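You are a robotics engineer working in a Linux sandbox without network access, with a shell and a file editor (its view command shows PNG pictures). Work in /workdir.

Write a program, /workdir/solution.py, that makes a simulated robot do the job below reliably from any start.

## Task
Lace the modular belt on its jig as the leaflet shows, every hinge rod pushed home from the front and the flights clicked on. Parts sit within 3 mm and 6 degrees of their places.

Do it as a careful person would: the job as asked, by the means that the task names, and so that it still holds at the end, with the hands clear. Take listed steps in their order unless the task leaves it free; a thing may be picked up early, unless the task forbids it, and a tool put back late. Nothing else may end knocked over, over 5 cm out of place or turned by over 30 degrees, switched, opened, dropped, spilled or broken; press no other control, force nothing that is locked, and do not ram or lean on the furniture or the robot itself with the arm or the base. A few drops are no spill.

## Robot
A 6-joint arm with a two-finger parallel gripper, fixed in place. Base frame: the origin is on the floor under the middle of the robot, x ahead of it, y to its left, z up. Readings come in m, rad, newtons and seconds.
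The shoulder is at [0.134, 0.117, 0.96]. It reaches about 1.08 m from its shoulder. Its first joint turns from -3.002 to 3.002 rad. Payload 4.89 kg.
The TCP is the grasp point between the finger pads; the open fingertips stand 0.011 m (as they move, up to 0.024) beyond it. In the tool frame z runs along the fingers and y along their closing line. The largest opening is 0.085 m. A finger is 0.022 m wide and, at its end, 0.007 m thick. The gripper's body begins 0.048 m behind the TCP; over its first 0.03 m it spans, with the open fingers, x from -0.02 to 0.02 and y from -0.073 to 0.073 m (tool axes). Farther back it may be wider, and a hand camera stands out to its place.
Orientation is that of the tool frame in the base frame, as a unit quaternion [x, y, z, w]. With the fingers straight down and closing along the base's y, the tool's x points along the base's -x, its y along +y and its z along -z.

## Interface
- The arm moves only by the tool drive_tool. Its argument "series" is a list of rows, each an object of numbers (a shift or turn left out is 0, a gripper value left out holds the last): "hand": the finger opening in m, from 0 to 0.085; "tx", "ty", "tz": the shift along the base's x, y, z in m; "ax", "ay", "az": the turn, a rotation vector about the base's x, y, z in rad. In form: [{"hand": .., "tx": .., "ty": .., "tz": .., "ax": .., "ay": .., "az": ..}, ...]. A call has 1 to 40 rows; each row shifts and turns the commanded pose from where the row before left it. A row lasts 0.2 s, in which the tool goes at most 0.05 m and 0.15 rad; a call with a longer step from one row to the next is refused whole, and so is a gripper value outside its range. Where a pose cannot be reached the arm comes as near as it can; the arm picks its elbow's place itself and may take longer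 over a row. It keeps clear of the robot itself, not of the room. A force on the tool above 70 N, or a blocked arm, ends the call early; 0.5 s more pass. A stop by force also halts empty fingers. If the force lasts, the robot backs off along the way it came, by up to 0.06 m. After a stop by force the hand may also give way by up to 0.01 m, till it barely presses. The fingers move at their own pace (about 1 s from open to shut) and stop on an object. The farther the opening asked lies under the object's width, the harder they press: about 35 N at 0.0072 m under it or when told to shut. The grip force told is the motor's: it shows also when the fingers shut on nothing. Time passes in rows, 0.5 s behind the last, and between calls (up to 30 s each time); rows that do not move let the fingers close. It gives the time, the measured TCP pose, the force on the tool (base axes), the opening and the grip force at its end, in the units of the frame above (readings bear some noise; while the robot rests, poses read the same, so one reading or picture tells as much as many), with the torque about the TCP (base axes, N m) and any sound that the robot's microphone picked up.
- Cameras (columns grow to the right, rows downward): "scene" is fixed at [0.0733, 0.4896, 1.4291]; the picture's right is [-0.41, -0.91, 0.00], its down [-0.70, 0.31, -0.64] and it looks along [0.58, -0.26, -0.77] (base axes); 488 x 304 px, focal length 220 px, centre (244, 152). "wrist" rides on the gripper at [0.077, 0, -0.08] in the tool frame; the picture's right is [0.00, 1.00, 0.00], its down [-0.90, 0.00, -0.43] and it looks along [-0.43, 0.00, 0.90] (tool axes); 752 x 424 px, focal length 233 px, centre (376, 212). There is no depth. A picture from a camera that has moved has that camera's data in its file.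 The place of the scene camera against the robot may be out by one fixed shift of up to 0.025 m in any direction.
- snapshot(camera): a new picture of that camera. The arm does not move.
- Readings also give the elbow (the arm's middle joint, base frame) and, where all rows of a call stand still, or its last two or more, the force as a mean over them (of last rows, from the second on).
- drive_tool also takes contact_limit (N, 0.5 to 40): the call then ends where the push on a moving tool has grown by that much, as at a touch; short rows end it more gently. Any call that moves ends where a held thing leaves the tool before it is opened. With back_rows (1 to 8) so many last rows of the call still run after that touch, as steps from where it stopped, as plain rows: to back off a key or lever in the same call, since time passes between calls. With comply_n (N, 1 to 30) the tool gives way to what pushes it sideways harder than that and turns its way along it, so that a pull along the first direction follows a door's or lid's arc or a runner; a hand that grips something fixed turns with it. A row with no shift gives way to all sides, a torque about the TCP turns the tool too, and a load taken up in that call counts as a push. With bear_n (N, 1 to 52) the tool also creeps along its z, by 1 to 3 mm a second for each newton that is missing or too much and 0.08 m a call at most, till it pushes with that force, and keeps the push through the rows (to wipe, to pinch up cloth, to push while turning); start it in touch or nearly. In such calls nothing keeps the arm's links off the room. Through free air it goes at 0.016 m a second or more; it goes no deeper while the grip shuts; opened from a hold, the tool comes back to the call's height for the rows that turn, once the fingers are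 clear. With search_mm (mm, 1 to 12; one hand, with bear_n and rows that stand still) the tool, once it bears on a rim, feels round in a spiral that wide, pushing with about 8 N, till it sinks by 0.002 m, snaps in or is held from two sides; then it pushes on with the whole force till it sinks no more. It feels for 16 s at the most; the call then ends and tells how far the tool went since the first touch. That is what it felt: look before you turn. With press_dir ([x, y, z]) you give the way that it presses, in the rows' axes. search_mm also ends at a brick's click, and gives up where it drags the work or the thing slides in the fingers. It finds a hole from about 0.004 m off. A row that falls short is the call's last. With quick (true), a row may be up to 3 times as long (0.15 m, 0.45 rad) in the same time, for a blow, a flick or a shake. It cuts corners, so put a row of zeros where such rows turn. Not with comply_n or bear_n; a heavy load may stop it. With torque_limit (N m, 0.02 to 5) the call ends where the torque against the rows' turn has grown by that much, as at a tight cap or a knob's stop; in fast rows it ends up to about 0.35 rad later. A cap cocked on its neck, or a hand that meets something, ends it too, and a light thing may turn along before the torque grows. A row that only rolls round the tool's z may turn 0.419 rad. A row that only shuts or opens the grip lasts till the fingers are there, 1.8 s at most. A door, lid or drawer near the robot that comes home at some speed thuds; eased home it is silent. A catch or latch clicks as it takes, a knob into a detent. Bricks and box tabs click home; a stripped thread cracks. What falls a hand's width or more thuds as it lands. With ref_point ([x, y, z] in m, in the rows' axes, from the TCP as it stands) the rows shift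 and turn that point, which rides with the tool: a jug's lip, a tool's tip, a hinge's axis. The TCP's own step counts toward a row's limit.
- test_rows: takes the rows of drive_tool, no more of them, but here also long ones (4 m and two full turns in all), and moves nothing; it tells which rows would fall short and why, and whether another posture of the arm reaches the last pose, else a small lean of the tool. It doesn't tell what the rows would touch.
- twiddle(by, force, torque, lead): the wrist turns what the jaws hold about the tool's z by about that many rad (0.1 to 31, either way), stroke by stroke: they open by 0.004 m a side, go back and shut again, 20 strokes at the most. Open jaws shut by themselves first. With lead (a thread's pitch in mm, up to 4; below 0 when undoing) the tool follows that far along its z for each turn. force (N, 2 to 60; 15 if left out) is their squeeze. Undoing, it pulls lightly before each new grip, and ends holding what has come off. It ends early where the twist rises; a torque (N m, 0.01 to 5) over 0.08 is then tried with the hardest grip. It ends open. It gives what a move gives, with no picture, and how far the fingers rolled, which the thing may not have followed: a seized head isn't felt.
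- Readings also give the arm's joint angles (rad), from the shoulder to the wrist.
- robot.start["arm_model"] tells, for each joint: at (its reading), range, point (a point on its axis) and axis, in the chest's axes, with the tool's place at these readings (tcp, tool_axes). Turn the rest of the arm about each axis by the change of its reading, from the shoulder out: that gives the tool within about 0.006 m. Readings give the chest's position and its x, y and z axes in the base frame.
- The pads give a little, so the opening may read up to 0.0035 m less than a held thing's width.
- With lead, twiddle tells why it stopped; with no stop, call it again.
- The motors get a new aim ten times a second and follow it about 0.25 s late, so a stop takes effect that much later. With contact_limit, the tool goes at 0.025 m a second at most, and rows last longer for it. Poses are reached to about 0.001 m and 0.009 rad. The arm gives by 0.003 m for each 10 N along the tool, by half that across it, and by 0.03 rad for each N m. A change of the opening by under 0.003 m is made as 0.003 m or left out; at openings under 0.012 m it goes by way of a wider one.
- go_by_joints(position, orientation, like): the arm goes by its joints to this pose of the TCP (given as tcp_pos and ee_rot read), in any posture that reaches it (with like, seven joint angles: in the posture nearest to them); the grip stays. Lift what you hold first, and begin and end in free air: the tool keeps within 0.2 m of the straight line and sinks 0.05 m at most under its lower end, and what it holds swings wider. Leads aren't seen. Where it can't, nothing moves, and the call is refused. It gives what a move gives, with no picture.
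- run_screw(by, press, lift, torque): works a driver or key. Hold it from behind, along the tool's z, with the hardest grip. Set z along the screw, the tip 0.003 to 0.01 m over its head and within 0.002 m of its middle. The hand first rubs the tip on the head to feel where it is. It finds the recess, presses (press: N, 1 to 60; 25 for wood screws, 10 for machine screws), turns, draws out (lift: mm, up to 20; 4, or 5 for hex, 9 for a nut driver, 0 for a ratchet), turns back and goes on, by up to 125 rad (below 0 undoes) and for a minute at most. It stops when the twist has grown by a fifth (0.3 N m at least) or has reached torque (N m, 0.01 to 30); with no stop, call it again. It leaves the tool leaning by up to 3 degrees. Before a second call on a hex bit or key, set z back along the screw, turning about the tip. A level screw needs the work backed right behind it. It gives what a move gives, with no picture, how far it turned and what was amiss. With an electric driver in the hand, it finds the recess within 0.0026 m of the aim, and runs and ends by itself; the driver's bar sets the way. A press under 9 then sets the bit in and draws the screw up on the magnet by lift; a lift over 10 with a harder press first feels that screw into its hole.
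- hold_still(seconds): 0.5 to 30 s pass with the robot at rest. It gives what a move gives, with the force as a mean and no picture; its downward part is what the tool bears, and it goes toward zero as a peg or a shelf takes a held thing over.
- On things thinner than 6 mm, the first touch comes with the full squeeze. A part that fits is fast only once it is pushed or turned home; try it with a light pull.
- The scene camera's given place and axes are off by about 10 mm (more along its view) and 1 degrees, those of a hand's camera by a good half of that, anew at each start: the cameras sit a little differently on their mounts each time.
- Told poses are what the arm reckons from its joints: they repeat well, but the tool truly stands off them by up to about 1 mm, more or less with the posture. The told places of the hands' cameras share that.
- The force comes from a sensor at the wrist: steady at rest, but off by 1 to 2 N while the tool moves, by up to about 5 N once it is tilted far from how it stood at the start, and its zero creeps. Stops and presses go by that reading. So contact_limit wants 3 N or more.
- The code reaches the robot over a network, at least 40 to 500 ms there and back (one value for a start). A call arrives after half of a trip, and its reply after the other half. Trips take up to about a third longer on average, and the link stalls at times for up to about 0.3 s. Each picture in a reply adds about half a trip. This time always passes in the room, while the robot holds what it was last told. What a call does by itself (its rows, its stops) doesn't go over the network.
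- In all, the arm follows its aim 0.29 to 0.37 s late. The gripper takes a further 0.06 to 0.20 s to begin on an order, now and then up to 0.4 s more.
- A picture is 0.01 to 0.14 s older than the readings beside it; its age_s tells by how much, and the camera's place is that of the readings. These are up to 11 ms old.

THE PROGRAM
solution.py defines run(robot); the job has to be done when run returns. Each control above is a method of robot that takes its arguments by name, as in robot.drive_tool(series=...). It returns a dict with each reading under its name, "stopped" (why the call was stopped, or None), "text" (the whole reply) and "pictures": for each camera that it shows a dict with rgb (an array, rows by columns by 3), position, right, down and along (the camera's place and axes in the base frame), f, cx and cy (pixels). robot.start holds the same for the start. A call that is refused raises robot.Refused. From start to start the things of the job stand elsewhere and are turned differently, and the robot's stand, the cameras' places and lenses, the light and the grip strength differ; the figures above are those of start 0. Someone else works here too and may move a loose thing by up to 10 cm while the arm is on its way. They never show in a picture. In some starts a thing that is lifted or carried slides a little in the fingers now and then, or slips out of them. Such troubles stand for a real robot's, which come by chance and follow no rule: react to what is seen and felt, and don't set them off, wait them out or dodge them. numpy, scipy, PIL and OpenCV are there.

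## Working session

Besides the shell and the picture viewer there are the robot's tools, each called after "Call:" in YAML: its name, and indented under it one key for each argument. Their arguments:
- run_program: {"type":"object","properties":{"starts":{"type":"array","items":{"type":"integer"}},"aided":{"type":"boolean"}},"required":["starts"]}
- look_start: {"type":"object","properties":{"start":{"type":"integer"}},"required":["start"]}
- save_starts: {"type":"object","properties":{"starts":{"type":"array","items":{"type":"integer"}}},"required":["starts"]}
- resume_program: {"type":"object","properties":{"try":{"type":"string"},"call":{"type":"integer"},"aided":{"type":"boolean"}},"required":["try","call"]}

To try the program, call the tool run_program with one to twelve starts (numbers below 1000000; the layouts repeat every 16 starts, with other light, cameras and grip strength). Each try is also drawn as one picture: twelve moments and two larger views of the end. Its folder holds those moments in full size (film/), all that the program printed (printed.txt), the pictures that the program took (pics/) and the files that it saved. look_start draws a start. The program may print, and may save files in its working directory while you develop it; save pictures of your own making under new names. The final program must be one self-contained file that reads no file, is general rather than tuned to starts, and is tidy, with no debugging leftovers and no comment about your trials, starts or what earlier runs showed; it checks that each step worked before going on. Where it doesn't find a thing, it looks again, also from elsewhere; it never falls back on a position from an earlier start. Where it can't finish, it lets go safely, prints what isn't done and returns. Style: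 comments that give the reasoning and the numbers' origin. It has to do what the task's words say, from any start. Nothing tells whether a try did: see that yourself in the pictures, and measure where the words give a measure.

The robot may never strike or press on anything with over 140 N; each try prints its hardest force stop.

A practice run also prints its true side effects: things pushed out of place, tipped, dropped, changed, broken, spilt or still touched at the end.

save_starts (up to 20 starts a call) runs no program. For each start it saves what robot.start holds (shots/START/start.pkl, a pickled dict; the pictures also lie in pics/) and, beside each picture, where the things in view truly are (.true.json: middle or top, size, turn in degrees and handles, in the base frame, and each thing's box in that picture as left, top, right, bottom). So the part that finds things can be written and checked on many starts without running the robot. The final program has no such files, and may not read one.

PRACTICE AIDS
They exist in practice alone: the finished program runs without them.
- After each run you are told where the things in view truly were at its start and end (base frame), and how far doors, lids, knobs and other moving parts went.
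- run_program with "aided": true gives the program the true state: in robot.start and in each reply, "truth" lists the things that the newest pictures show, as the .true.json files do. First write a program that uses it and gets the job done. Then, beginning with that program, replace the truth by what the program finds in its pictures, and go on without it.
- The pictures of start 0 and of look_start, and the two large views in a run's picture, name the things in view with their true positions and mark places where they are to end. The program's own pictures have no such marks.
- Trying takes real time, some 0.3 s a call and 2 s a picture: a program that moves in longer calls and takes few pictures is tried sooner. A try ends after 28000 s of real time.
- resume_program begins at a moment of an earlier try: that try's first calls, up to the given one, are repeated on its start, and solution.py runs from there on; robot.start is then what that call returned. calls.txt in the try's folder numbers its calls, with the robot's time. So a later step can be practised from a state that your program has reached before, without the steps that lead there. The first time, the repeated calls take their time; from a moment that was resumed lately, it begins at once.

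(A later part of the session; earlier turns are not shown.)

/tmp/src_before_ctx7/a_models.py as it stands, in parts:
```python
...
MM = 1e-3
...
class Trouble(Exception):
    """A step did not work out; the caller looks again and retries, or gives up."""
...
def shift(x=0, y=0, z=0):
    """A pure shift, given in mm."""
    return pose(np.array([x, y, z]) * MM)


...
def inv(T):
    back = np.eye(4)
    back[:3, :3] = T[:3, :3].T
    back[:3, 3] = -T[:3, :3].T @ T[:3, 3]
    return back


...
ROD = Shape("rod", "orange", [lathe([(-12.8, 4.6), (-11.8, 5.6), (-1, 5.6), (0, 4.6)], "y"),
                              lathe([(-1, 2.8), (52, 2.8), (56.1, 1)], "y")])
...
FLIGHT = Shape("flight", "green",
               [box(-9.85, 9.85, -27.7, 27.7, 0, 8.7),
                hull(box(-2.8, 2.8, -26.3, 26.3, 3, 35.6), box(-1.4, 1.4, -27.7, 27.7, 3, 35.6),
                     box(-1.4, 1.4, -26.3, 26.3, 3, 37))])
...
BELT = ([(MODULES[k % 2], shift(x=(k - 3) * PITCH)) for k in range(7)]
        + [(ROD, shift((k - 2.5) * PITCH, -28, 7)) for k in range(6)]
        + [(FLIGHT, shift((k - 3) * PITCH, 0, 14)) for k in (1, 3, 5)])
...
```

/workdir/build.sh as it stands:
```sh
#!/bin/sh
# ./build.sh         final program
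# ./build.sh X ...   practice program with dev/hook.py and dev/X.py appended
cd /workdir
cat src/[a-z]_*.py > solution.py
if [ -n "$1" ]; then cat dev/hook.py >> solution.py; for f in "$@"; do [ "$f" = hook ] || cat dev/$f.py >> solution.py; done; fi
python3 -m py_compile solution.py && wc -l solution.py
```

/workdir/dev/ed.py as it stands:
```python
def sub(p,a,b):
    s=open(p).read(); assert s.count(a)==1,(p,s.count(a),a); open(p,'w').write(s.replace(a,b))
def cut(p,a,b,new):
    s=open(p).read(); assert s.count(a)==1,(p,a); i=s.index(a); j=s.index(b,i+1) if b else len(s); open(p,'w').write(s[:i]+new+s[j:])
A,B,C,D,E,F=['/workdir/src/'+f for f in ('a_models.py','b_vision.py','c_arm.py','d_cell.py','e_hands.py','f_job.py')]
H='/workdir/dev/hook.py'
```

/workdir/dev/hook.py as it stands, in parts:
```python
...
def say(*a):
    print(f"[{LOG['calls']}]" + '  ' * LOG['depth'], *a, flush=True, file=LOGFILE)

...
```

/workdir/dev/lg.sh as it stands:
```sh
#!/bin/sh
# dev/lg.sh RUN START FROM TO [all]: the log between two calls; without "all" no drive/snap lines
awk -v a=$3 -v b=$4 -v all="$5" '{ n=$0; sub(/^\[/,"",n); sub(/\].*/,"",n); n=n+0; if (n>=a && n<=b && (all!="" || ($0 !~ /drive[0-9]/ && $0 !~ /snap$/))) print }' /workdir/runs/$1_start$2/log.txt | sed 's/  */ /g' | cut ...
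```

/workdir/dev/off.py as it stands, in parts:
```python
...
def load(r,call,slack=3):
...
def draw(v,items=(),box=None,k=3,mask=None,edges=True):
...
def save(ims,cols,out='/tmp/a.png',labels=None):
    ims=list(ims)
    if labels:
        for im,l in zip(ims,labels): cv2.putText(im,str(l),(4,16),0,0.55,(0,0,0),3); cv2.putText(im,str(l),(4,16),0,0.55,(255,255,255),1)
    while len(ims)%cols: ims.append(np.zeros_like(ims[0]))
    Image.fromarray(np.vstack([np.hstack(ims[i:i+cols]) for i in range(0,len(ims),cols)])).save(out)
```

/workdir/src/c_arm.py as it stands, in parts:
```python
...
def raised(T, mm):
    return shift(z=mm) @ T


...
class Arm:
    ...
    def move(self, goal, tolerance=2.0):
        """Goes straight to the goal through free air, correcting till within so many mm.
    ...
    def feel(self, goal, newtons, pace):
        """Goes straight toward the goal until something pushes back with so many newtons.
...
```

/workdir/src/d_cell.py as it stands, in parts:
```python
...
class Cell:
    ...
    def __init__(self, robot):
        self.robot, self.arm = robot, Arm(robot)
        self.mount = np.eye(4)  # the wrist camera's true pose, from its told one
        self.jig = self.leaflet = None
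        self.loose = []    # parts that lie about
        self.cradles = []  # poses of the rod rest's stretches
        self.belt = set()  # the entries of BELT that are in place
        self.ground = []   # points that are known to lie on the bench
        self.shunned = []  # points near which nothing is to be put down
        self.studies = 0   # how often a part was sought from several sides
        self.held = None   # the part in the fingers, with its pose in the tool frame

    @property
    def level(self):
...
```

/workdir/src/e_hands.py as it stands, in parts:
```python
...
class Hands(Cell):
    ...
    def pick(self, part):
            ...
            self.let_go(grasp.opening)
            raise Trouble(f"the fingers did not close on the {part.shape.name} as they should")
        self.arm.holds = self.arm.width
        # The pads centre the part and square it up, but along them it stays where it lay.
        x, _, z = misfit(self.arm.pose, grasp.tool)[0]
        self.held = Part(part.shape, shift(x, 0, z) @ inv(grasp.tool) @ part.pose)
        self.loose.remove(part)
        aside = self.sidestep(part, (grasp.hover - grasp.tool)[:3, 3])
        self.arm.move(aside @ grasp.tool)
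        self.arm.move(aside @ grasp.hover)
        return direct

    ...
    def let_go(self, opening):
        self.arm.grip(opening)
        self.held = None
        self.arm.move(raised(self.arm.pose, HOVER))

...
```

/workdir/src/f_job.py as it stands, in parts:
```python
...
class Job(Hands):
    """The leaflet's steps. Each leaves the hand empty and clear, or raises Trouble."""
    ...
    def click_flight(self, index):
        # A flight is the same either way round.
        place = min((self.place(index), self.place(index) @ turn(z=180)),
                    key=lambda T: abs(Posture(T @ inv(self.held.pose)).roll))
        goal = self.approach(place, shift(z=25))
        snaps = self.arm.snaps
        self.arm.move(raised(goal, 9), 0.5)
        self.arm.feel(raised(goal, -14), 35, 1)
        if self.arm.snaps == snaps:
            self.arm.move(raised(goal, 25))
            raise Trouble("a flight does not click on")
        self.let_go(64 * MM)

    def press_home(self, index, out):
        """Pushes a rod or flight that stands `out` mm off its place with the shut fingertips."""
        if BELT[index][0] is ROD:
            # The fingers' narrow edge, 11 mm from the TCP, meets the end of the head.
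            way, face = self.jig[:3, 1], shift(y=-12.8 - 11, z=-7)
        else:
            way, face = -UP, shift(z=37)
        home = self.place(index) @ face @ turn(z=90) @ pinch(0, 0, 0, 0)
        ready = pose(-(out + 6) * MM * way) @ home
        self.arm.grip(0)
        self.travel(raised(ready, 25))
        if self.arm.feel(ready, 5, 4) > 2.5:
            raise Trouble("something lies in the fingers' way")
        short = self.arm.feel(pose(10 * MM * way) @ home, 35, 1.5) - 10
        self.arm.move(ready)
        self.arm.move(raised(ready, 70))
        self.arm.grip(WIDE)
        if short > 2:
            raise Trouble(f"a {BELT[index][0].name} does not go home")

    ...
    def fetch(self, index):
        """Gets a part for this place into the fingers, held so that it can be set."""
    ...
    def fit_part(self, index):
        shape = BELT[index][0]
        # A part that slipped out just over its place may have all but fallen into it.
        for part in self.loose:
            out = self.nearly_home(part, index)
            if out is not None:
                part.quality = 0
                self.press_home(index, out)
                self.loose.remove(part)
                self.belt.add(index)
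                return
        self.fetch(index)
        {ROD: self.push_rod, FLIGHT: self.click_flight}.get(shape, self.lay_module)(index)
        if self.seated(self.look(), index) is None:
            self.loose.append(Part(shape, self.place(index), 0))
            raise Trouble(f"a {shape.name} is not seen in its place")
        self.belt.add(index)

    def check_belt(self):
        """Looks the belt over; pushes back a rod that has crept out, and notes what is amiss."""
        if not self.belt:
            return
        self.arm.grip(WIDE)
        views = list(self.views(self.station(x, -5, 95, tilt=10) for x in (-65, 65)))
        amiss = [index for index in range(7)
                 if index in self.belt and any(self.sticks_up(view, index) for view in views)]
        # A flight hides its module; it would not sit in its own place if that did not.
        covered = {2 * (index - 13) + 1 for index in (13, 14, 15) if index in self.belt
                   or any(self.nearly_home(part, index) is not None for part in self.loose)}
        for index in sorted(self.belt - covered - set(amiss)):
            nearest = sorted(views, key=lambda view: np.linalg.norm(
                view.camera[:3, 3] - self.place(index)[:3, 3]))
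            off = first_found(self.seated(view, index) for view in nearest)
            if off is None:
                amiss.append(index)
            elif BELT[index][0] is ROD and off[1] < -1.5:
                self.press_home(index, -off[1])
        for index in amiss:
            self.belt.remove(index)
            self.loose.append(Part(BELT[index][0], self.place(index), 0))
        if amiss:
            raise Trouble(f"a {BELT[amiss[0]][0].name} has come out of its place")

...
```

View /workdir/runs/026_start104/film.png

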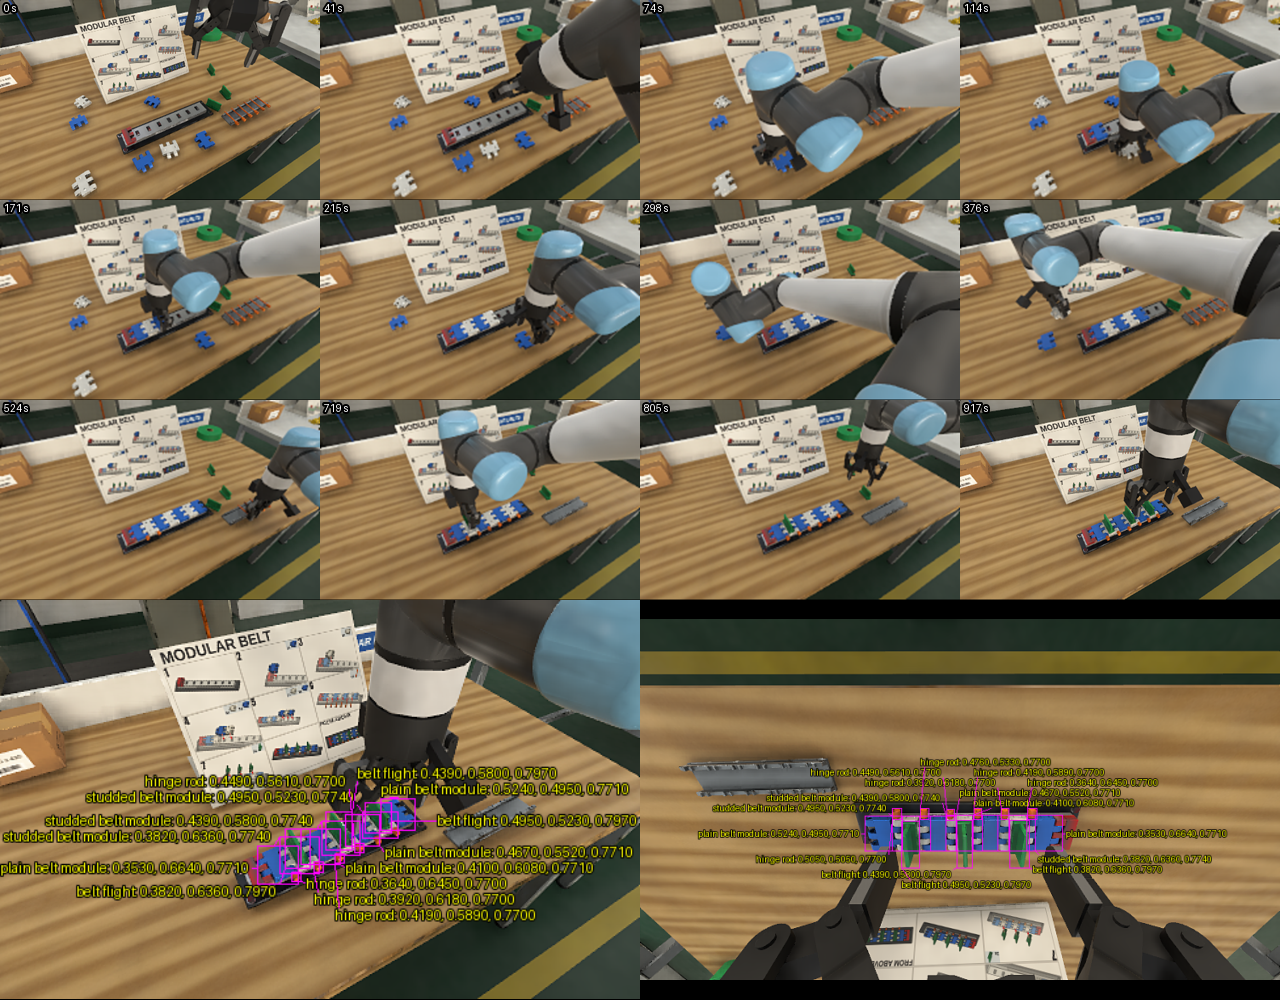

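```bash
cd /workdir; dev/lg.sh 026 104 292 307 all | cut -c1-170; echo; dev/lg.sh 026 104 329 337 all | cut -c1-170; echo ----; dev/lg.sh 026 110 264 278 all | cut -c1-170; echo; grep -n -A12 "click_flight 13" runs/026_start110/log.txt | tail -13 | sed 's/  */ /g' | cut -c1-170
```

```text
[292] drive3 t=686.7 p=[196. -8.3 2.3] F=[0.7 1.4 3.2] w=55.9/34.8 
[293] drive3 t=688.3 p=[196. -8.9 2.3] F=[-0.5 3.2 7. ] w=55.9/35.1 
[294] drive3 t=689.8 p=[196.3 -9.2 2.1] F=[-0.9 3.1 11.4] w=55.9/35.6 
[295] drive3 t=691.4 p=[196.3 -9.2 2.1] F=[ 0.7 0.3 15.7] w=55.9/35.4 
[296] drive5 t=693.4 p=[195.4 -11.3 34.8] F=[ 0.4 -0.2 -1. ] w=55.9/34.9 
[297] drive3 t=695.0 p=[196.1 -9.3 43.3] F=[-0.1 0.1 -0.8] w=55.9/35.4 
[297] > click_flight 13
[298] drive40 t=704.1 p=[-73.7 -0.9 64.7] F=[ 0.8 0.1 -0.6] w=55.9/35.4 
[299] drive3 t=705.7 p=[-80.6 -0. 64.9] F=[ 0.9 -0.5 -0.9] w=55.9/35.2 
[300] snap
[300] held: steady 215/0.85 [-0.11 0.09 0.73 -0.04 0.13 0.62] slid 216/0.85 [ 0.47 -0.01 0.36 -0.07 1.31 0.67] 
[301] drive3 t=707.9 p=[-81. -0.2 50.7] F=[ 0.4 -0.1 -0.1] w=55.9/34.4 
[302] drive3 t=709.5 p=[-81. -0.2 50.7] F=[ 0.4 -0.2 -0.1] w=55.9/35.5 
[303] drive3 t=711.1 p=[-80.5 0.8 49.8] F=[-0.1 -0.3 0.5] w=55.9/34.7 
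[304] drive23 {'contact_limit': 35} t=716.8 p=[-80.5 1.3 45.2] F=[ 0.9 -0.8 3.3] w=55.9/34.8 stopped in row 23 
[305] drive4 t=718.6 p=[-80.4 -0.6 65.5] F=[ 0.4 -0.1 -1.2] w=55.9/35.4 
[306] drive3 t=720.2 p=[-81.3 -0.6 66.4] F=[ 0.4 -0.3 -1. ] w=55.9/34.9 
[306] !! Trouble in click_flight : a flight does not click on
[306] !! Trouble in fit_part : a flight does not click on
[306] PRINT Looking again: a flight does not click on.
[306] > free_hand
[307] drive4 t=722.0 p=[-81.3 -0.4 86. ] F=[-0.1 -0.1 -1.1] w=55.9/35.6 
[307] > put_down

[329] drive3 t=777.1 p=[-78.8 140.2 0.3] F=[ 0.5 -0.2 0.9] w=55.9/29.8 
[330] drive5 t=779.1 p=[-77.7 139.8 43.9] F=[ 0.6 0.1 -0.6] w=55.9/29.8 
[330] > click_flight 13
[331] drive9 t=782.0 p=[-80.5 -0.3 62.6] F=[ 0.8 -0. 0.5] w=55.9/29.7 
[332] snap
[332] held: steady 219/0.85 [-0.02 0.22 0.27 0.05 0.01 -0.17] slid 229/0.88 [-0.02 0.24 0.23 0.15 -0.13 -0.07] 
[333] drive3 t=784.2 p=[-80.5 -0.1 47.5] F=[ 0.4 -0.2 0.1] w=55.9/30.1 
[334] drive24 {'contact_limit': 35} t=790.0 p=[-80.3 0.6 38.4] F=[ 1.8 -8.3 30.9] w=55.9/30.5 heard: snap 
[335] drive3 t=791.6 p=[-80.4 0.7 38.3] F=[ 0.7 -0.1 0.8] w=55.9/29.6 
[335] > let_go 0.064
[336] drive3 t=793.6 p=[-80.4 0.7 38.3] F=[ 0.4 -0.5 0.5] w=64.0/0.1 
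[337] drive5 t=795.6 p=[-80.5 0.5 80.9] F=[ 0.6 -0.5 -0. ] w=64.0/0.0 
----
[264] drive6 t=532.3 p=[65.2 -4.9 94.8] F=[-0.8 -0.4 0.4] w=85.0/0.1 
[265] snap
[265] seated 7 [ 1.71 -0.31 -0.06]
[265] seated 12 [1.68 0.02 0.14]
[265] > fit_part 13
[265] > pick flight q=1.00 at [111.6 135.2 -6.3] yaw 74.3 tilt 1
[266] drive11 t=535.5 p=[111.2 136. 42.9] F=[ 0.1 -0.3 0.6] w=85.0/0.0 
[267] drive3 t=537.2 p=[111.2 136. 42.9] F=[ 0.3 -0.1 0.6] w=72.0/0.2 
[268] drive11 {'contact_limit': 5} t=540.1 p=[111.2 135.5 -0.2] F=[-0. -0.6 0.4] w=72.0/0.0 
[269] drive3 t=541.9 p=[111.2 135.5 -0. ] F=[ 0.1 -0.3 0.8] w=56.2/21.1 
[270] drive5 t=543.6 p=[111.8 135.8 42.4] F=[-0.3 -0.3 -0.7] w=56.2/20.9 
[270] > click_flight 13
[271] drive25 t=549.4 p=[-79.9 -1.3 63.5] F=[ 0.2 0.1 -0.3] w=56.2/21.2 
[272] snap
[272] held: steady 237/0.92 [ 0.29 0.68 0.58 -0.07 -0.02 0. ] slid 234/0.90 [ 0.96 0.65 -0.2 -0.09 0.24 -0.02] 
[273] drive3 t=550.9 p=[-79.2 -0. 48.6] F=[ 0.1 -0.2 0. ] w=56.2/21.1 
[274] drive3 t=552.1 p=[-78.4 -1. 48.6] F=[-0.2 -0.2 0.2] w=56.2/21.1 
[275] drive3 t=553.4 p=[-79.1 -0.2 48.3] F=[ 0.1 -0.5 0. ] w=56.2/20.9 
[276] drive23 {'contact_limit': 35} t=558.3 p=[-80. -0.7 42.7] F=[-0.3 -0.3 1.5] w=56.2/21.8 stopped in row 22 
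[277] drive4 t=559.7 p=[-78.8 -1. 63.8] F=[-0.1 -0. -0.8] w=56.2/21.6 
[277] !! Trouble in click_flight : a flight does not click on
[277] !! Trouble in fit_part : a flight does not click on
[277] PRINT Looking again: a flight does not click on.
[277] > free_hand
[278] drive4 t=561.2 p=[-78.8 -0.6 83.5] F=[-0.4 0.1 -0.5] w=56.2/20.9 
[278] > put_down

472:[301] > click_flight 13
473-[302] drive10 t=612.2 p=[-79.9 0.9 62.3] F=[-0.3 0. -0.1] w=56.2/24.2 
474-[303] snap
475-[303] held: steady 224/0.86 [-0.4 0.32 -0.39 0.08 0.14 -0.03] slid 227/0.89 [-0.91 0.35 0.29 0.01 0.4 -0.1 ] 
476-[304] drive3 t=613.7 p=[-81.5 -0.5 46.7] F=[-0.4 -0.4 0.4] w=56.2/24.3 
477-[305] drive3 t=615.0 p=[-81.4 -0.4 46.6] F=[-0.1 -0.4 0.6] w=56.2/25.0 
478-[306] drive24 {'contact_limit': 35} t=620.5 p=[-81.1 -0.1 37.5] F=[-0.1 -2. 3.6] w=56.2/24.7 heard: snap | stopped in row 24 
479-[306] > let_go 0.064
480-[307] drive3 t=622.0 p=[-81.1 -0.1 37. ] F=[-0. -0.3 0.4] w=64.4/0.0 
481-[308] drive5 t=623.6 p=[-81. -0.2 79.7] F=[-0.1 -0.5 -0.2] w=64.4/0.1 
482-[309] snap
483-[309] > fit_part 14
484-[309] > pick flight q=0.88 at [243.4 38.8 -5.4] yaw -223.3 tilt 0
```

```bash
cd /workdir; dev/lg.sh 026 109 32 40 all | cut -c1-190; echo; dev/lg.sh 026 109 166 183 all | cut -c1-260; echo ----; dev/lg.sh 026 105 112 135 all | cut -c1-170
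```

```text
[32] snap
[32] plain module q=0.90 at [-67.7 -80.8 -16.9] yaw -34.0 tilt 1
[32] plain module q=0.89 at [-219.4 4.3 -17.3] yaw -217.7 tilt 0
[32] plain module q=0.88 at [-406.5 -97.4 -17. ] yaw -33.5 tilt 1
[32] plain module q=0.85 at [-365.9 225.4 -17.4] yaw -33.5 tilt 0
[32] studded module q=0.92 at [-342.6 109.6 -14.1] yaw -117.4 tilt 0
[32] studded module q=0.88 at [-281.8 215.5 -14.2] yaw 35.4 tilt 1
[32] studded module q=0.85 at [-97.3 143.1 -14.3] yaw 36.1 tilt 0
[32] rod q=0.90 at [ 141.9 -105.9 -5.3] yaw -14.5 tilt 0
[32] rod q=0.90 at [171.1 -88.4 -5.4] yaw -14.5 tilt 0
[32] rod q=0.87 at [200.5 -71.1 -5.3] yaw -14.5 tilt 0
[32] rod q=0.84 at [288.6 -19.3 -5.3] yaw -14.5 tilt 0
[32] rod q=0.84 at [229.9 -53.8 -5.4] yaw -14.5 tilt 0
[32] rod q=0.83 at [259.2 -36.6 -5.3] yaw -14.3 tilt 0
[32] flight q=0.90 at [227.2 170.8 -5.2] yaw -195.1 tilt 1
[32] flight q=0.90 at [ 94.7 163.8 -5.2] yaw -231.8 tilt 1
[32] flight q=0.87 at [370.7 8.6 -5.2] yaw -201.7 tilt 0
[32] > clear_jig
[32] > check_belt
[32] > fit_part 0
[32] > pick plain module q=0.90 at [-67.7 -80.8 -16.9] yaw -34.0 tilt 1
[33] drive25 t=75.7 p=[-68.1 -80.7 47.2] F=[-0. 0.3 0.5] w=85.2/0.1 
[34] drive3 t=77.7 p=[-68.1 -80.7 47.3] F=[0.3 0.4 0.5] w=72.5/0.0 
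[34] > inspect plain module q=0.90 at [-67.7 -80.8 -16.9] yaw -34.0 tilt 1
[35] snap
[35] plain module q=0.92 at [-68. -80.2 -16.5] yaw -34.0 tilt 1 
[36] drive11 {'contact_limit': 5} t=81.4 p=[-68.1 -80.3 3.9] F=[ 0.2 -0.5 0.7] w=72.5/0.1 
[37] drive3 t=83.6 p=[-68.1 -80.3 3.9] F=[ 0.1 -0.6 0.8] w=47.3/0.0 
[37] > let_go 0.07200000000000001
[38] drive3 t=85.5 p=[-68.1 -80.3 3.9] F=[ 0. -0.7 0.6] w=72.5/0.0 
[39] drive5 t=87.5 p=[-68.2 -80.6 47. ] F=[-0.1 -0. 0.3] w=72.5/0.1 
[39] !! Trouble in pick : the fingers did not close on the plain module as they should
[39] !! Trouble in fit_part : the fingers did not close on the plain module as they should
[39] PRINT Looking again: the fingers did not close on the plain module as they should.
[39] > free_hand
[40] drive5 t=89.5 p=[-68. -80.7 90.3] F=[ 0.3 -0.3 -0.6] w=72.5/0.2 

[166] drive3 t=409.4 p=[-359.2 179.2 41. ] F=[ 0.5 -0.4 0. ] w=72.0/0.0 
[167] drive11 {'contact_limit': 5} t=412.5 p=[-359.2 179.3 -1.3] F=[ 0.4 -0.2 -0.3] w=72.0/0.1 
[168] drive3 t=414.7 p=[-359.1 179.2 -1.1] F=[ 0.2 -0.1 -0.1] w=55.9/34.2 
[169] drive5 t=416.6 p=[-359.3 179.6 41.4] F=[-0.4 -0.8 -1. ] w=55.9/34.1 
[170] drive3 t=418.2 p=[-359.2 179.3 41.8] F=[ 0.6 -1. -1.1] w=55.9/34.1 
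[170] > lay_module 6
[171] drive20 t=423.2 p=[120.5 -0.3 54.1] F=[-0.6 -0.3 -0.7] w=55.9/33.4 
[172] snap
[172] held: steady 294/0.78 [-0.54 -0.13 1.07 0.03 -0.13 0.07] slid 301/0.80 [-0.59 -0.16 1.1 0.15 -0.74 0.13] 
[173] drive3 t=425.4 p=[120.2 -0.3 40. ] F=[ 0.1 -0.5 -0.9] w=55.9/31.9 
[174] drive3 t=427.0 p=[121.4 -0.2 40. ] F=[-0.1 -0.4 -0.2] w=55.9/32.0 
[175] drive3 t=428.6 p=[120.1 -0.3 39.9] F=[ 0.1 -0.8 -0.4] w=55.9/32.1 
[176] drive21 {'contact_limit': 6} t=432.6 p=[120.5 0.1 28.8] F=[ 0.1 -0.7 0.3] w=55.9/32.0 stopped in row 16 
[177] drive2 {'bear_n': 10, 'search_mm': 3, 'press_dir': [-0.0, -0.0, -1.0]} t=450.1 p=[119.3 1.3 28.3] F=[ 8.4 -9.5 7.7] w=55.9/32.6 the tool went since the first touch: [0.0002, 0.0016, -0.0006] 
[178] drive3 t=451.7 p=[119.5 1.1 28.3] F=[ 4.6 -3.2 4.7] w=55.9/32.0 
[179] drive3 t=453.3 p=[119.5 1.1 28.3] F=[ 4.5 -3. 4.8] w=55.9/32.3 
[180] drive3 t=454.8 p=[119.6 1.1 28.4] F=[ 2.3 -1.4 2.6] w=55.9/32.3 
[181] drive4 t=456.6 p=[120. -0.6 53.9] F=[ 0.2 -0.2 -0.5] w=55.9/31.8 
[182] drive3 t=458.2 p=[120.5 -0.1 55.6] F=[-0.1 -0.5 -1.2] w=55.9/31.6 
[182] !! Trouble in lay_module : a module does not go down over its tooth
[182] !! Trouble in fit_part : a module does not go down over its tooth
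[182] PRINT Looking again: a module does not go down over its tooth.
[182] > free_hand
[183] drive4 t=459.9 p=[120.4 -0.4 75.6] F=[ 1.1 -0.3 -1.2] w=55.9/31.9 
[183] > put_down
----
[112] drive3 t=221.2 p=[-338. -48.8 -2.1] F=[-0.2 0.4 0.4] w=56.2/18.7 
[113] drive5 t=222.9 p=[-337.2 -49.2 42.1] F=[-0.1 -0.1 -0.4] w=56.2/18.7 
[114] drive3 t=224.3 p=[-337.6 -49. 40.6] F=[ 0.4 0.4 -0.2] w=56.2/18.7 
[114] > lay_module 5
[115] drive40 t=233.1 p=[31.3 -4.3 53.5] F=[-0.7 0.6 -0.4] w=56.2/19.0 
[116] drive7 t=235.3 p=[81.3 2.4 53.5] F=[ 0.1 0.4 -0.7] w=56.2/19.4 
[117] snap
[117] held: steady 200/0.56 [-0.73 -0.41 -0.2 -0.03 -0.1 -0.45] slid 205/0.58 [-1.07 -0.42 0.25 -0.1 -0.72 -0.55] 
[118] drive3 t=237.0 p=[79.8 0.1 38.4] F=[-0.1 0.3 0. ] w=56.2/19.4 
[119] drive22 {'contact_limit': 6} t=241.4 p=[79.7 0.5 22.2] F=[-0.1 0.3 0. ] w=56.2/19.2 stopped in row 19 
[119] > let_go 0.068
[120] drive3 t=243.0 p=[79.7 0.5 22.3] F=[-0.1 -0.1 0.2] w=68.6/0.1 
[121] drive5 t=244.7 p=[79.8 0.4 65. ] F=[ 0.4 0.6 -0.3] w=68.6/0.0 
[122] snap
[122] seated 5 None
[122] !! Trouble in fit_part : a studded module is not seen in its place
[122] PRINT Looking again: a studded module is not seen in its place.
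[122] > free_hand
[123] drive5 t=246.7 p=[ 79.9 0. 107.4] F=[-0.1 0.2 -0.2] w=68.6/0.0 
[124] drive3 t=248.4 p=[ 79.9 0. 107.4] F=[ 0.3 0.7 -0.3] w=85.0/0.1 
[124] > restock
[124] > study studded module [80. 0. 9.7]
[125] drive21 t=253.4 p=[77.6 9.4 86.7] F=[0.6 1.6 1.2] w=85.0/0.1 
[126] snap
[127] drive23 t=259.0 p=[72.7 -6.1 85.4] F=[ 0.3 0.3 -0.6] w=85.0/0.1 
[128] snap
[129] drive39 t=267.8 p=[90.6 -2.8 85.6] F=[-0.6 0.6 -0.6] w=85.0/0.1 
[130] snap
[130] studied: 0.84 studded module q=1.00 at [80. 0.4 9.3] yaw -46.0 tilt 1 
[130] > locate_leaflet
[131] drive23 t=278.2 p=[ -0. -90.8 220.2] F=[0.1 2.1 1.8] w=85.0/0.0 
[132] snap
[132] leaflet [ 56.3 273.1 -24. ] -47.00210487555247
[132] > take_stock
[133] drive13 t=281.9 p=[ 0.4 -27.1 137.5] F=[0.6 0.8 0.1] w=85.0/0.0 
[134] snap
[135] drive11 t=285.3 p=[280.1 -47.3 137.6] F=[-0.4 0.6 0.1] w=85.0/0.0 
```

```bash
cd /workdir; cat dev/t7.py; dev/lg.sh 026 109 40 60 | grep -v "rod q\|flight q" | cut -c1-150; echo; dev/lg.sh 026 109 140 166 | cut -c1-150;  dev/lg.sh 026 109 183 225 | grep -v "rod q\|flight q"| cut -c1-150
```

```text
# seated() margins at every check_belt of some runs
import sys,re; sys.path.insert(0,'/workdir/dev')
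from off import *
import off
def stats(job,view,index):
    rec={}
    F0,a0=off.Fit,off.agreement
    def Fs(*a,**k): rec['f']=F0(*a,**k); return rec['f']
    def As(*a): rec['a']=a0(*a); return rec['a']
    off.Fit,off.agreement=Fs,As
    try: r=job.seated(view,index)
    finally: off.Fit,off.agreement=F0,a0
    return r,rec['f'],rec['a']
rows=[]
for run in sorted(f for a in sys.argv[1:] for f in glob.glob('/workdir/runs/'+a)):
    L=open(run+'/log.txt').read().split('\n')
    for i,l in enumerate(L):
        if '> check_belt' in l:
            calls=[int(k[1:k.index(']')]) for k in L[i+1:i+6] if k.endswith('snap')][:2]
            if len(calls)<2 or '>' in ''.join(L[i+1:i+5]): continue
            (job,v1),(_,v2)=load(run,calls[0]),load(run,calls[1])
            th=[t for v in (v1,v2) if v.truth for t in (v.truth['things'] if isinstance(v.truth,dict) else v.truth)]
            for index in sorted(job.belt):
                sh=BELT[index][0]
                if sh in MODULES and 13+(index-1)/2 in job.belt: continue
                c=apply(job.place(index),sh.middle)
                t=min([t for t in th if NAMES.get(t['name']) is sh],key=lambda t:np.linalg.norm(t['centre']-c),default=None)
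                bad=t is not None and (np.linalg.norm(t['centre']-c)>0.0042 or sh is not ROD and t['tilt']>4)
                s=[stats(job,v,index) for v in (v1,v2)]
                ok=any(r is not None for r,_,_ in s)
                b=max(s,key=lambda x:(x[0] is not None,x[1].support))
                rows.append((sh.name,bad,b[1].support,b[2][0],b[1].count))
                if bad or not ok: print(run[-11:],calls,index,'bad' if bad else 'good','->','ok' if ok else 'AMISS',[f"{f.support:.2f}/{a[0]:.2f}/{f.count} {f.moved.round(1)}" for _,f,a in s])
for n in {r[0] for r in rows}:
    g=np.array([r[2:] for r in rows if r[0]==n and not r[1]]); print(n,len(g),'support',np.percentile(g[:,0],[0,2,50]),'filled',np.percentile(g[:,1],[0,2,50]),'count',np.percentile(g[:,2],[0,2,50]))
[41] > restock
[41] > study plain module [-68. -80.2 -16.5]
[47] studied: 0.85 plain module q=1.00 at [ -21. -121.8 -16.6] yaw -33.3 tilt 1 
[47] > locate_leaflet
[49] leaflet [ 25. 257.4 -24. ] -38.568888808901974
[49] > take_stock

[140] > lay_module 5
[142] held: steady 254/0.67 [-0.05 -0.03 0.54 -0.08 -0.05 0.24] slid 254/0.68 [-0.02 -0.03 0.48 -0.17 -0.4 0.21] 
[146] > let_go 0.068
[149] > fit_part 6
[149] > pick plain module q=0.86 at [-366.1 225.6 -17.4] yaw -33.6 tilt 0
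[151] > inspect plain module q=0.86 at [-366.1 225.6 -17.4] yaw -33.6 tilt 0
[152] plain module q=0.90 at [-365.5 225.6 -16.5] yaw -33.3 tilt 0 
[153] > inspect plain module q=0.90 at [-365.5 225.6 -16.5] yaw -33.3 tilt 0
[154] plain module q=0.90 at [-365.8 225.7 -17.5] yaw -33.3 tilt 0 
[158] > put_down
[160] > let_go 0.066
[162] > pick plain module q=1.00 at [-360. 180. -17.] yaw -45.1 tilt 0
[164] > inspect plain module q=1.00 at [-360. 180. -17.] yaw -45.1 tilt 0
[165] plain module q=0.91 at [-359. 179.4 -16.2] yaw -45.4 tilt 1 
[183] > put_down
[185] > let_go 0.0679
[188] > restock
[188] > locate_leaflet
[190] leaflet [ 24.6 257.6 -24. ] -38.53900757268223
[190] > take_stock
[196] plain module q=0.92 at [240.8 59.5 -16.5] yaw -44.8 tilt 0
[196] > clear_jig
[196] > check_belt
[200] > fit_part 6
[200] > pick plain module q=0.92 at [240.8 59.5 -16.5] yaw -44.8 tilt 0
[202] > inspect plain module q=0.92 at [240.8 59.5 -16.5] yaw -44.8 tilt 0
[203] plain module q=0.92 at [240.5 59.8 -16. ] yaw -45.0 tilt 1 
[206] > lay_module 6
[208] held: steady 269/0.75 [-0.18 -0.03 0.38 0.04 -0.1 0.12] slid 273/0.76 [-0.31 -0.04 0.58 0.11 -0.59 0.1 ] 
[210] > let_go 0.068
[213] > check_belt
[218] > fit_part 7
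[224] > push_rod 7
```

```bash
cd /workdir; dev/lg.sh 026 104 287 292 all | cut -c1-170; cat > /tmp/q.py <<'E'
import sys; sys.path.insert(0,'/workdir/dev')
from off import *
import glob
ims=[];labs=[]
def snaps(r): return sorted(int(f[-7:-4]) for f in glob.glob(r+'/s[0-9][0-9][0-9].pkl'))
for r,cs in (('026_start104',[290,300]),('026_start109',[165,172]),('026_start105',[117,122])):
    r='/workdir/runs/'+r
    for c in cs:
        c=max(k for k in snaps(r) if k<=c)
        job,v=load(r,c); ims.append(draw(v,(),(226,60,526,300),2)); labs.append(f'{r[-3:]} {c}')
save(ims,2,labels=labs)
E
python3 /tmp/q.py
```

```text
[287] snap
[287] seated 3 [-1.04 -1.25 0.41]
[287] seated 5 [ 0.36 -1.98 0.63]
[287] seated 8 [ 1.5 -0.43 0.02]
[287] seated 10 [ 1.27 -1.35 -0.1 ]
[287] seated 11 [ 1.69 -0.95 -0.02]
[287] seated 12 [ 1.97 -0.19 0.13]
[287] > fit_part 13
[287] > pick flight q=0.88 at [196. -9. -5.8] yaw -199.5 tilt 1
[288] drive22 t=678.9 p=[195.8 -8.2 43. ] F=[ 0.5 -0.1 -0.1] w=85.3/0.0 
[289] drive3 t=680.7 p=[195.9 -8.1 43. ] F=[ 0.6 -0.1 -0.2] w=72.3/0.1 
[289] > inspect flight q=0.88 at [196. -9. -5.8] yaw -199.5 tilt 1
[290] snap
[290] flight q=0.92 at [195.7 -9.5 -5.8] yaw -199.2 tilt 1 
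[291] drive11 {'contact_limit': 5} t=684.5 p=[196.7 -9. 0.5] F=[-0.1 0.1 0.3] w=72.3/0.1 
[292] drive3 t=686.7 p=[196. -8.3 2.3] F=[0.7 1.4 3.2] w=55.9/34.8 
```

View /tmp/a.png

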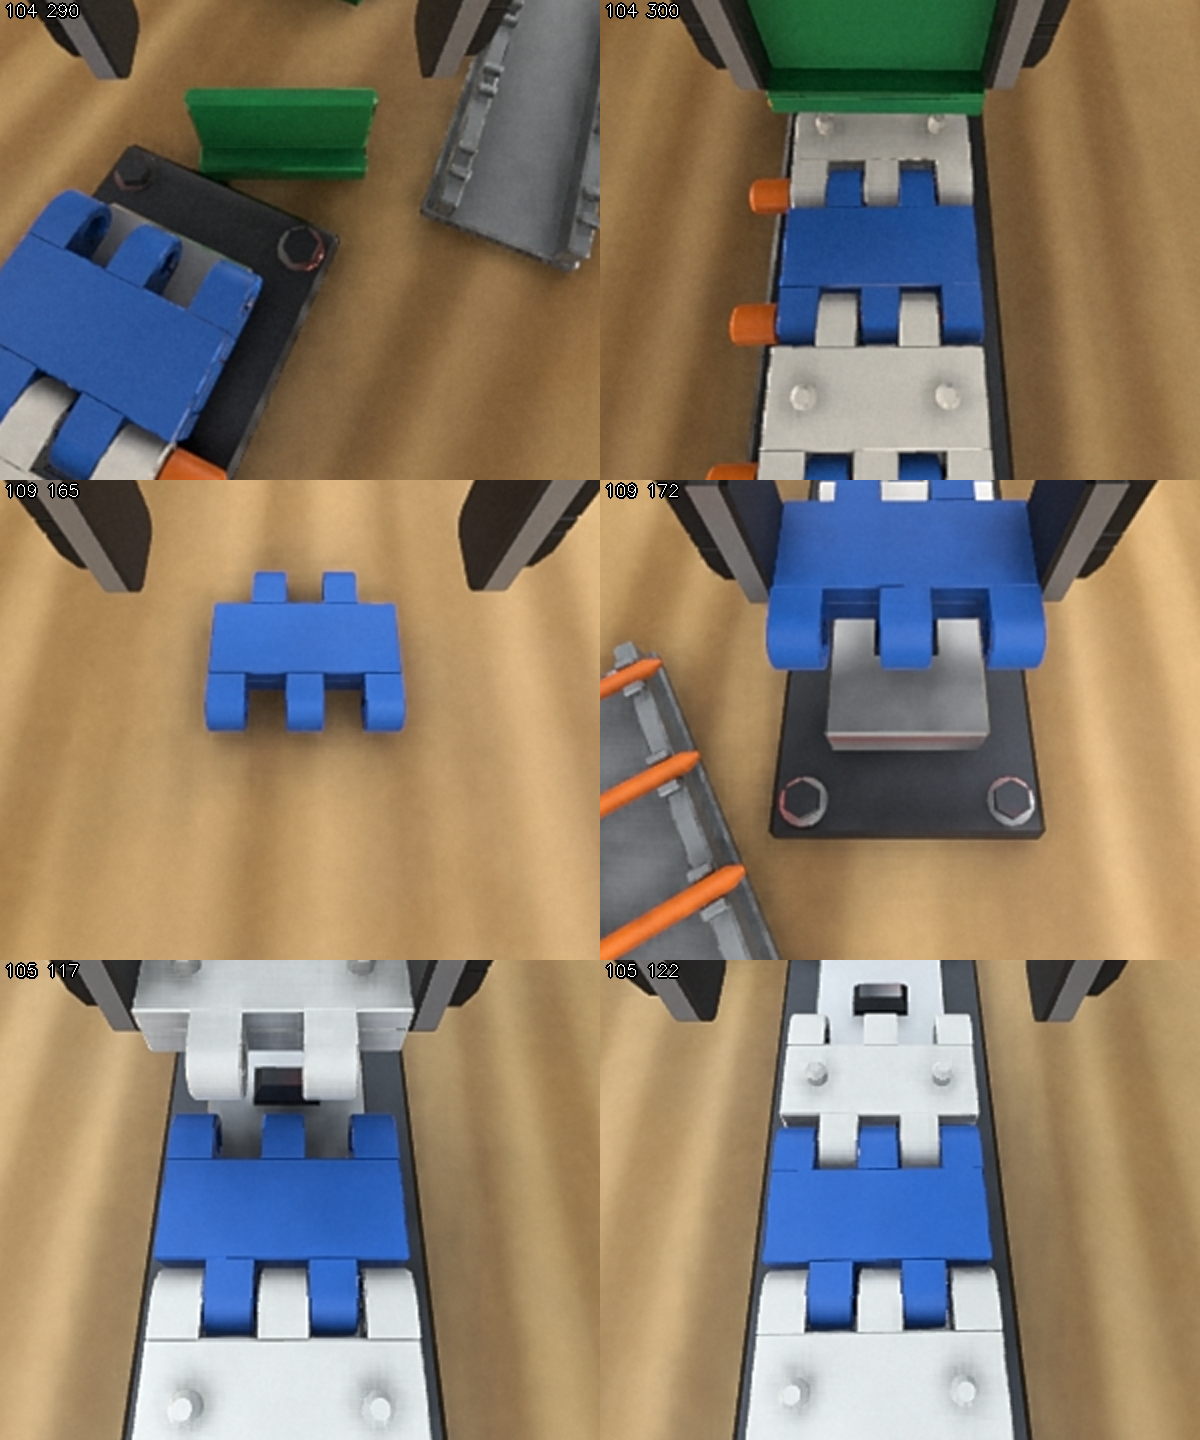

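```bash
cd /workdir; dev/lg.sh 026 109 183 187 all | cut -c1-150; python3 dev/t7.py '024_*' '026_*' 2>&1 | tail -12
```

```text
[183] drive4 t=459.9 p=[120.4 -0.4 75.6] F=[ 1.1 -0.3 -1.2] w=55.9/31.9 
[183] > put_down
[184] drive9 t=462.8 p=[241.4 59.9 44.5] F=[ 0.6 -0.4 -0.7] w=55.9/31.5 
[185] drive24 {'contact_limit': 4} t=468.2 p=[241.2 59.9 4.9] F=[ 0.3 -0.3 -0.2] w=55.9/31.9 stopped in row 23 
[185] > let_go 0.0679
[186] drive3 t=470.1 p=[241.2 59.9 4.9] F=[ 0.4 -0.3 -0.3] w=67.9/0.1 
[187] drive5 t=472.1 p=[241.2 59.8 48. ] F=[ 0.5 -0.5 -0.6] w=67.9/0.1 
flight 52 support [0.91 0.92 0.98] filled [0.73 0.76 0.9 ] count [123. 132. 153.]
rod 232 support [0.91 0.97 1.  ] filled [0.88 0.91 0.98] count [26. 27. 32.]
studded module 122 support [0.58 0.65 0.85] filled [0.89 0.92 0.96] count [51.  53.  64.5]
plain module 232 support [0.64 0.71 0.87] filled [0.9  0.92 0.95] count [47.   51.62 65.  ]
```

```bash
cd /workdir; cat > /tmp/e.py <<'E'
import sys; sys.path.insert(0,'/workdir/dev')
from ed import *
cut(F,'''        self.arm.move(raised(goal, 9), 0.5)
''','''    def press_home''','''        # The studs' chamfers catch a flight that is 1 mm off. The belt's play on its teeth and
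        # the arm's dead band can add up to more, so each further press is set that much aside.
        for aside in ((0, 0), (0, -1), (0, 1), (-1, 0), (1, 0)):
            aim = place @ shift(*aside) @ inv(place) @ goal
            self.arm.move(raised(aim, 9), 0.5)
            self.arm.feel(raised(aim, -14), 35, 1)
            if self.arm.snaps > snaps:
                return self.let_go(64 * MM)
        self.arm.move(raised(goal, 25))
        raise Trouble("a flight does not click on")

''')
sub(E,'''        self.arm.move(aside @ grasp.tool)
''','''        self.arm.move(aside @ self.arm.pose)
''')
sub(F,'''        for index in amiss:
            self.belt.remove(index)
''','''        # An alarm that two studies from three sides have refuted is down to the light.
        amiss = [index for index in amiss if self.alarms[index] < 2]
        for index in amiss:
            self.alarms[index] += 1
            self.belt.remove(index)
''')
sub(F,'''        self.fetch(index)
        {ROD''','''        self.alarms[index] = 0
        self.fetch(index)
        {ROD''')
sub(D,'''        self.held = None   # the part in the fingers, with its pose in the tool frame
''','''        self.held = None   # the part in the fingers, with its pose in the tool frame
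        self.alarms = [0] * len(BELT)  # how often each entry has seemed amiss since it was set
''')
E
python3 /tmp/e.py; cat > dev/x9.py <<'E'

# practice only: sets each flight off by 1.7 mm in another direction
_ap9 = Job.approach
def _off(self, place, lead):
    goal = _ap9(self, place, lead)
    if self.held.shape is FLIGHT:
        d = {13: (0, 1.7), 14: (-1.7, 0), 15: (1.3, -1.3)}[len(self.belt)]
        say('INJECT offset', d)
        goal = self.jig @ shift(*d) @ inv(self.jig) @ goal
    return goal
Job.approach = _off
E
echo /workdir/runs/026_start104/s287.pkl > dev/resume.txt; ./build.sh x7 x9
```

```text
2045 solution.py
```

Call:
resume_program:
  try: "026_start104"
  call: 287

```text
start 104: the program ran to its end; ended at 855 s after 75 calls; force stops 0; side effects: none; picture: runs/027_start104/film.png
truly, at the start (base frame, m): plain belt module middle [0.523, 0.671, 0.747], turned 168.0 degrees; studded belt module middle [0.428, 0.944, 0.75], turned -23.0 degrees; plain belt module middle [0.277, 0.612, 0.747], turned 50.0 degrees; studded belt module middle [0.166, 0.748, 0.75], turned -35.0 degrees; plain belt module middle [0.406, 0.451, 0.747], turned -47.0 degrees; studded belt module middle [0.339, 0.548, 0.75], turned 37.0 degrees; plain belt module middle [0.342, 0.898, 0.747], turned -126.0 degrees; hinge rod middle [0.524, 0.368, 0.759], turned -43.0 degrees; hinge rod middle [0.548, 0.345, 0.759], turned -43.0 degrees; hinge rod middle [0.573, 0.322, 0.759], turned -43.0 degrees; hinge rod middle [0.598, 0.298, 0.759], turned -43.0 degrees; hinge rod middle [0.622, 0.275, 0.759], turned -43.0 degrees; hinge rod middle [0.647, 0.251, 0.759], turned -43.0 degrees; belt flight middle [0.571, 0.435, 0.758], turned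 -20.0 degrees; belt flight middle [0.656, 0.392, 0.758], turned -52.0 degrees; belt flight middle [0.802, 0.466, 0.758], turned -61.0 degrees
truly, at the end (base frame, m): plain belt module middle [0.41, 0.608, 0.771], turned -44.0 degrees; studded belt module middle [0.496, 0.523, 0.774], turned -45.0 degrees; plain belt module middle [0.353, 0.664, 0.771], turned -44.0 degrees; studded belt module middle [0.438, 0.58, 0.774], turned -44.0 degrees; plain belt module middle [0.467, 0.551, 0.771], turned -45.0 degrees; studded belt module middle [0.382, 0.637, 0.774], turned -45.0 degrees; plain belt module middle [0.524, 0.495, 0.771], turned -45.0 degrees; hinge rod middle [0.363, 0.646, 0.77], turned -44.0 degrees; hinge rod middle [0.391, 0.618, 0.77], turned -44.0 degrees; hinge rod middle [0.42, 0.589, 0.77], turned -43.0 degrees; hinge rod middle [0.448, 0.561, 0.77], turned -43.0 degrees; hinge rod middle [0.476, 0.533, 0.77], turned -46.0 degrees; hinge rod middle [0.505, 0.504, 0.77], turned -44.0 degrees; belt flight middle [0.382, 0.637, 0.797], turned 135.0 degrees; belt flight middle [0.438, 0.58, 0.797], turned 137.0 degrees; belt flight middle [0.496, 0.523, 0.797], turned -45.0 degrees
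cpu 3 pics 17 belt 16
```

```bash
cd /workdir; grep -h "INJECT\|limit': 35\|Trouble\|press_home" runs/027_start104/log.txt | sed 's/  */ /g' | cut -c1-150
```

```text
[21] INJECT offset (0, 1.7)
[25] drive24 {'contact_limit': 35} t=730.9 p=[-81.2 3. 46.2] F=[0.4 0.5 3.2] w=55.9/35.5 stopped in row 22 
[29] drive24 {'contact_limit': 35} t=741.6 p=[-81.1 1.1 40.8] F=[ 1.3 -7.9 29.9] w=55.9/35.2 heard: snap 
[43] INJECT offset (-1.7, 0)
[45] drive24 {'contact_limit': 35} t=787.0 p=[-1.7 0.5 37.9] F=[ 0.8 -9. 29.5] w=55.9/30.0 heard: snap 
[57] INJECT offset (1.3, -1.3)
[61] drive24 {'contact_limit': 35} t=825.3 p=[81.8 -0.3 43. ] F=[ 0.9 -0.7 3.2] w=55.9/29.1 stopped in row 22 
[65] drive24 {'contact_limit': 35} t=835.9 p=[80.6 0.5 37.2] F=[-2.2 -6. 30.9] w=55.9/28.7 heard: snap 
```

```bash
cd /workdir
./build.sh hook
```

```text
2027 solution.py
```

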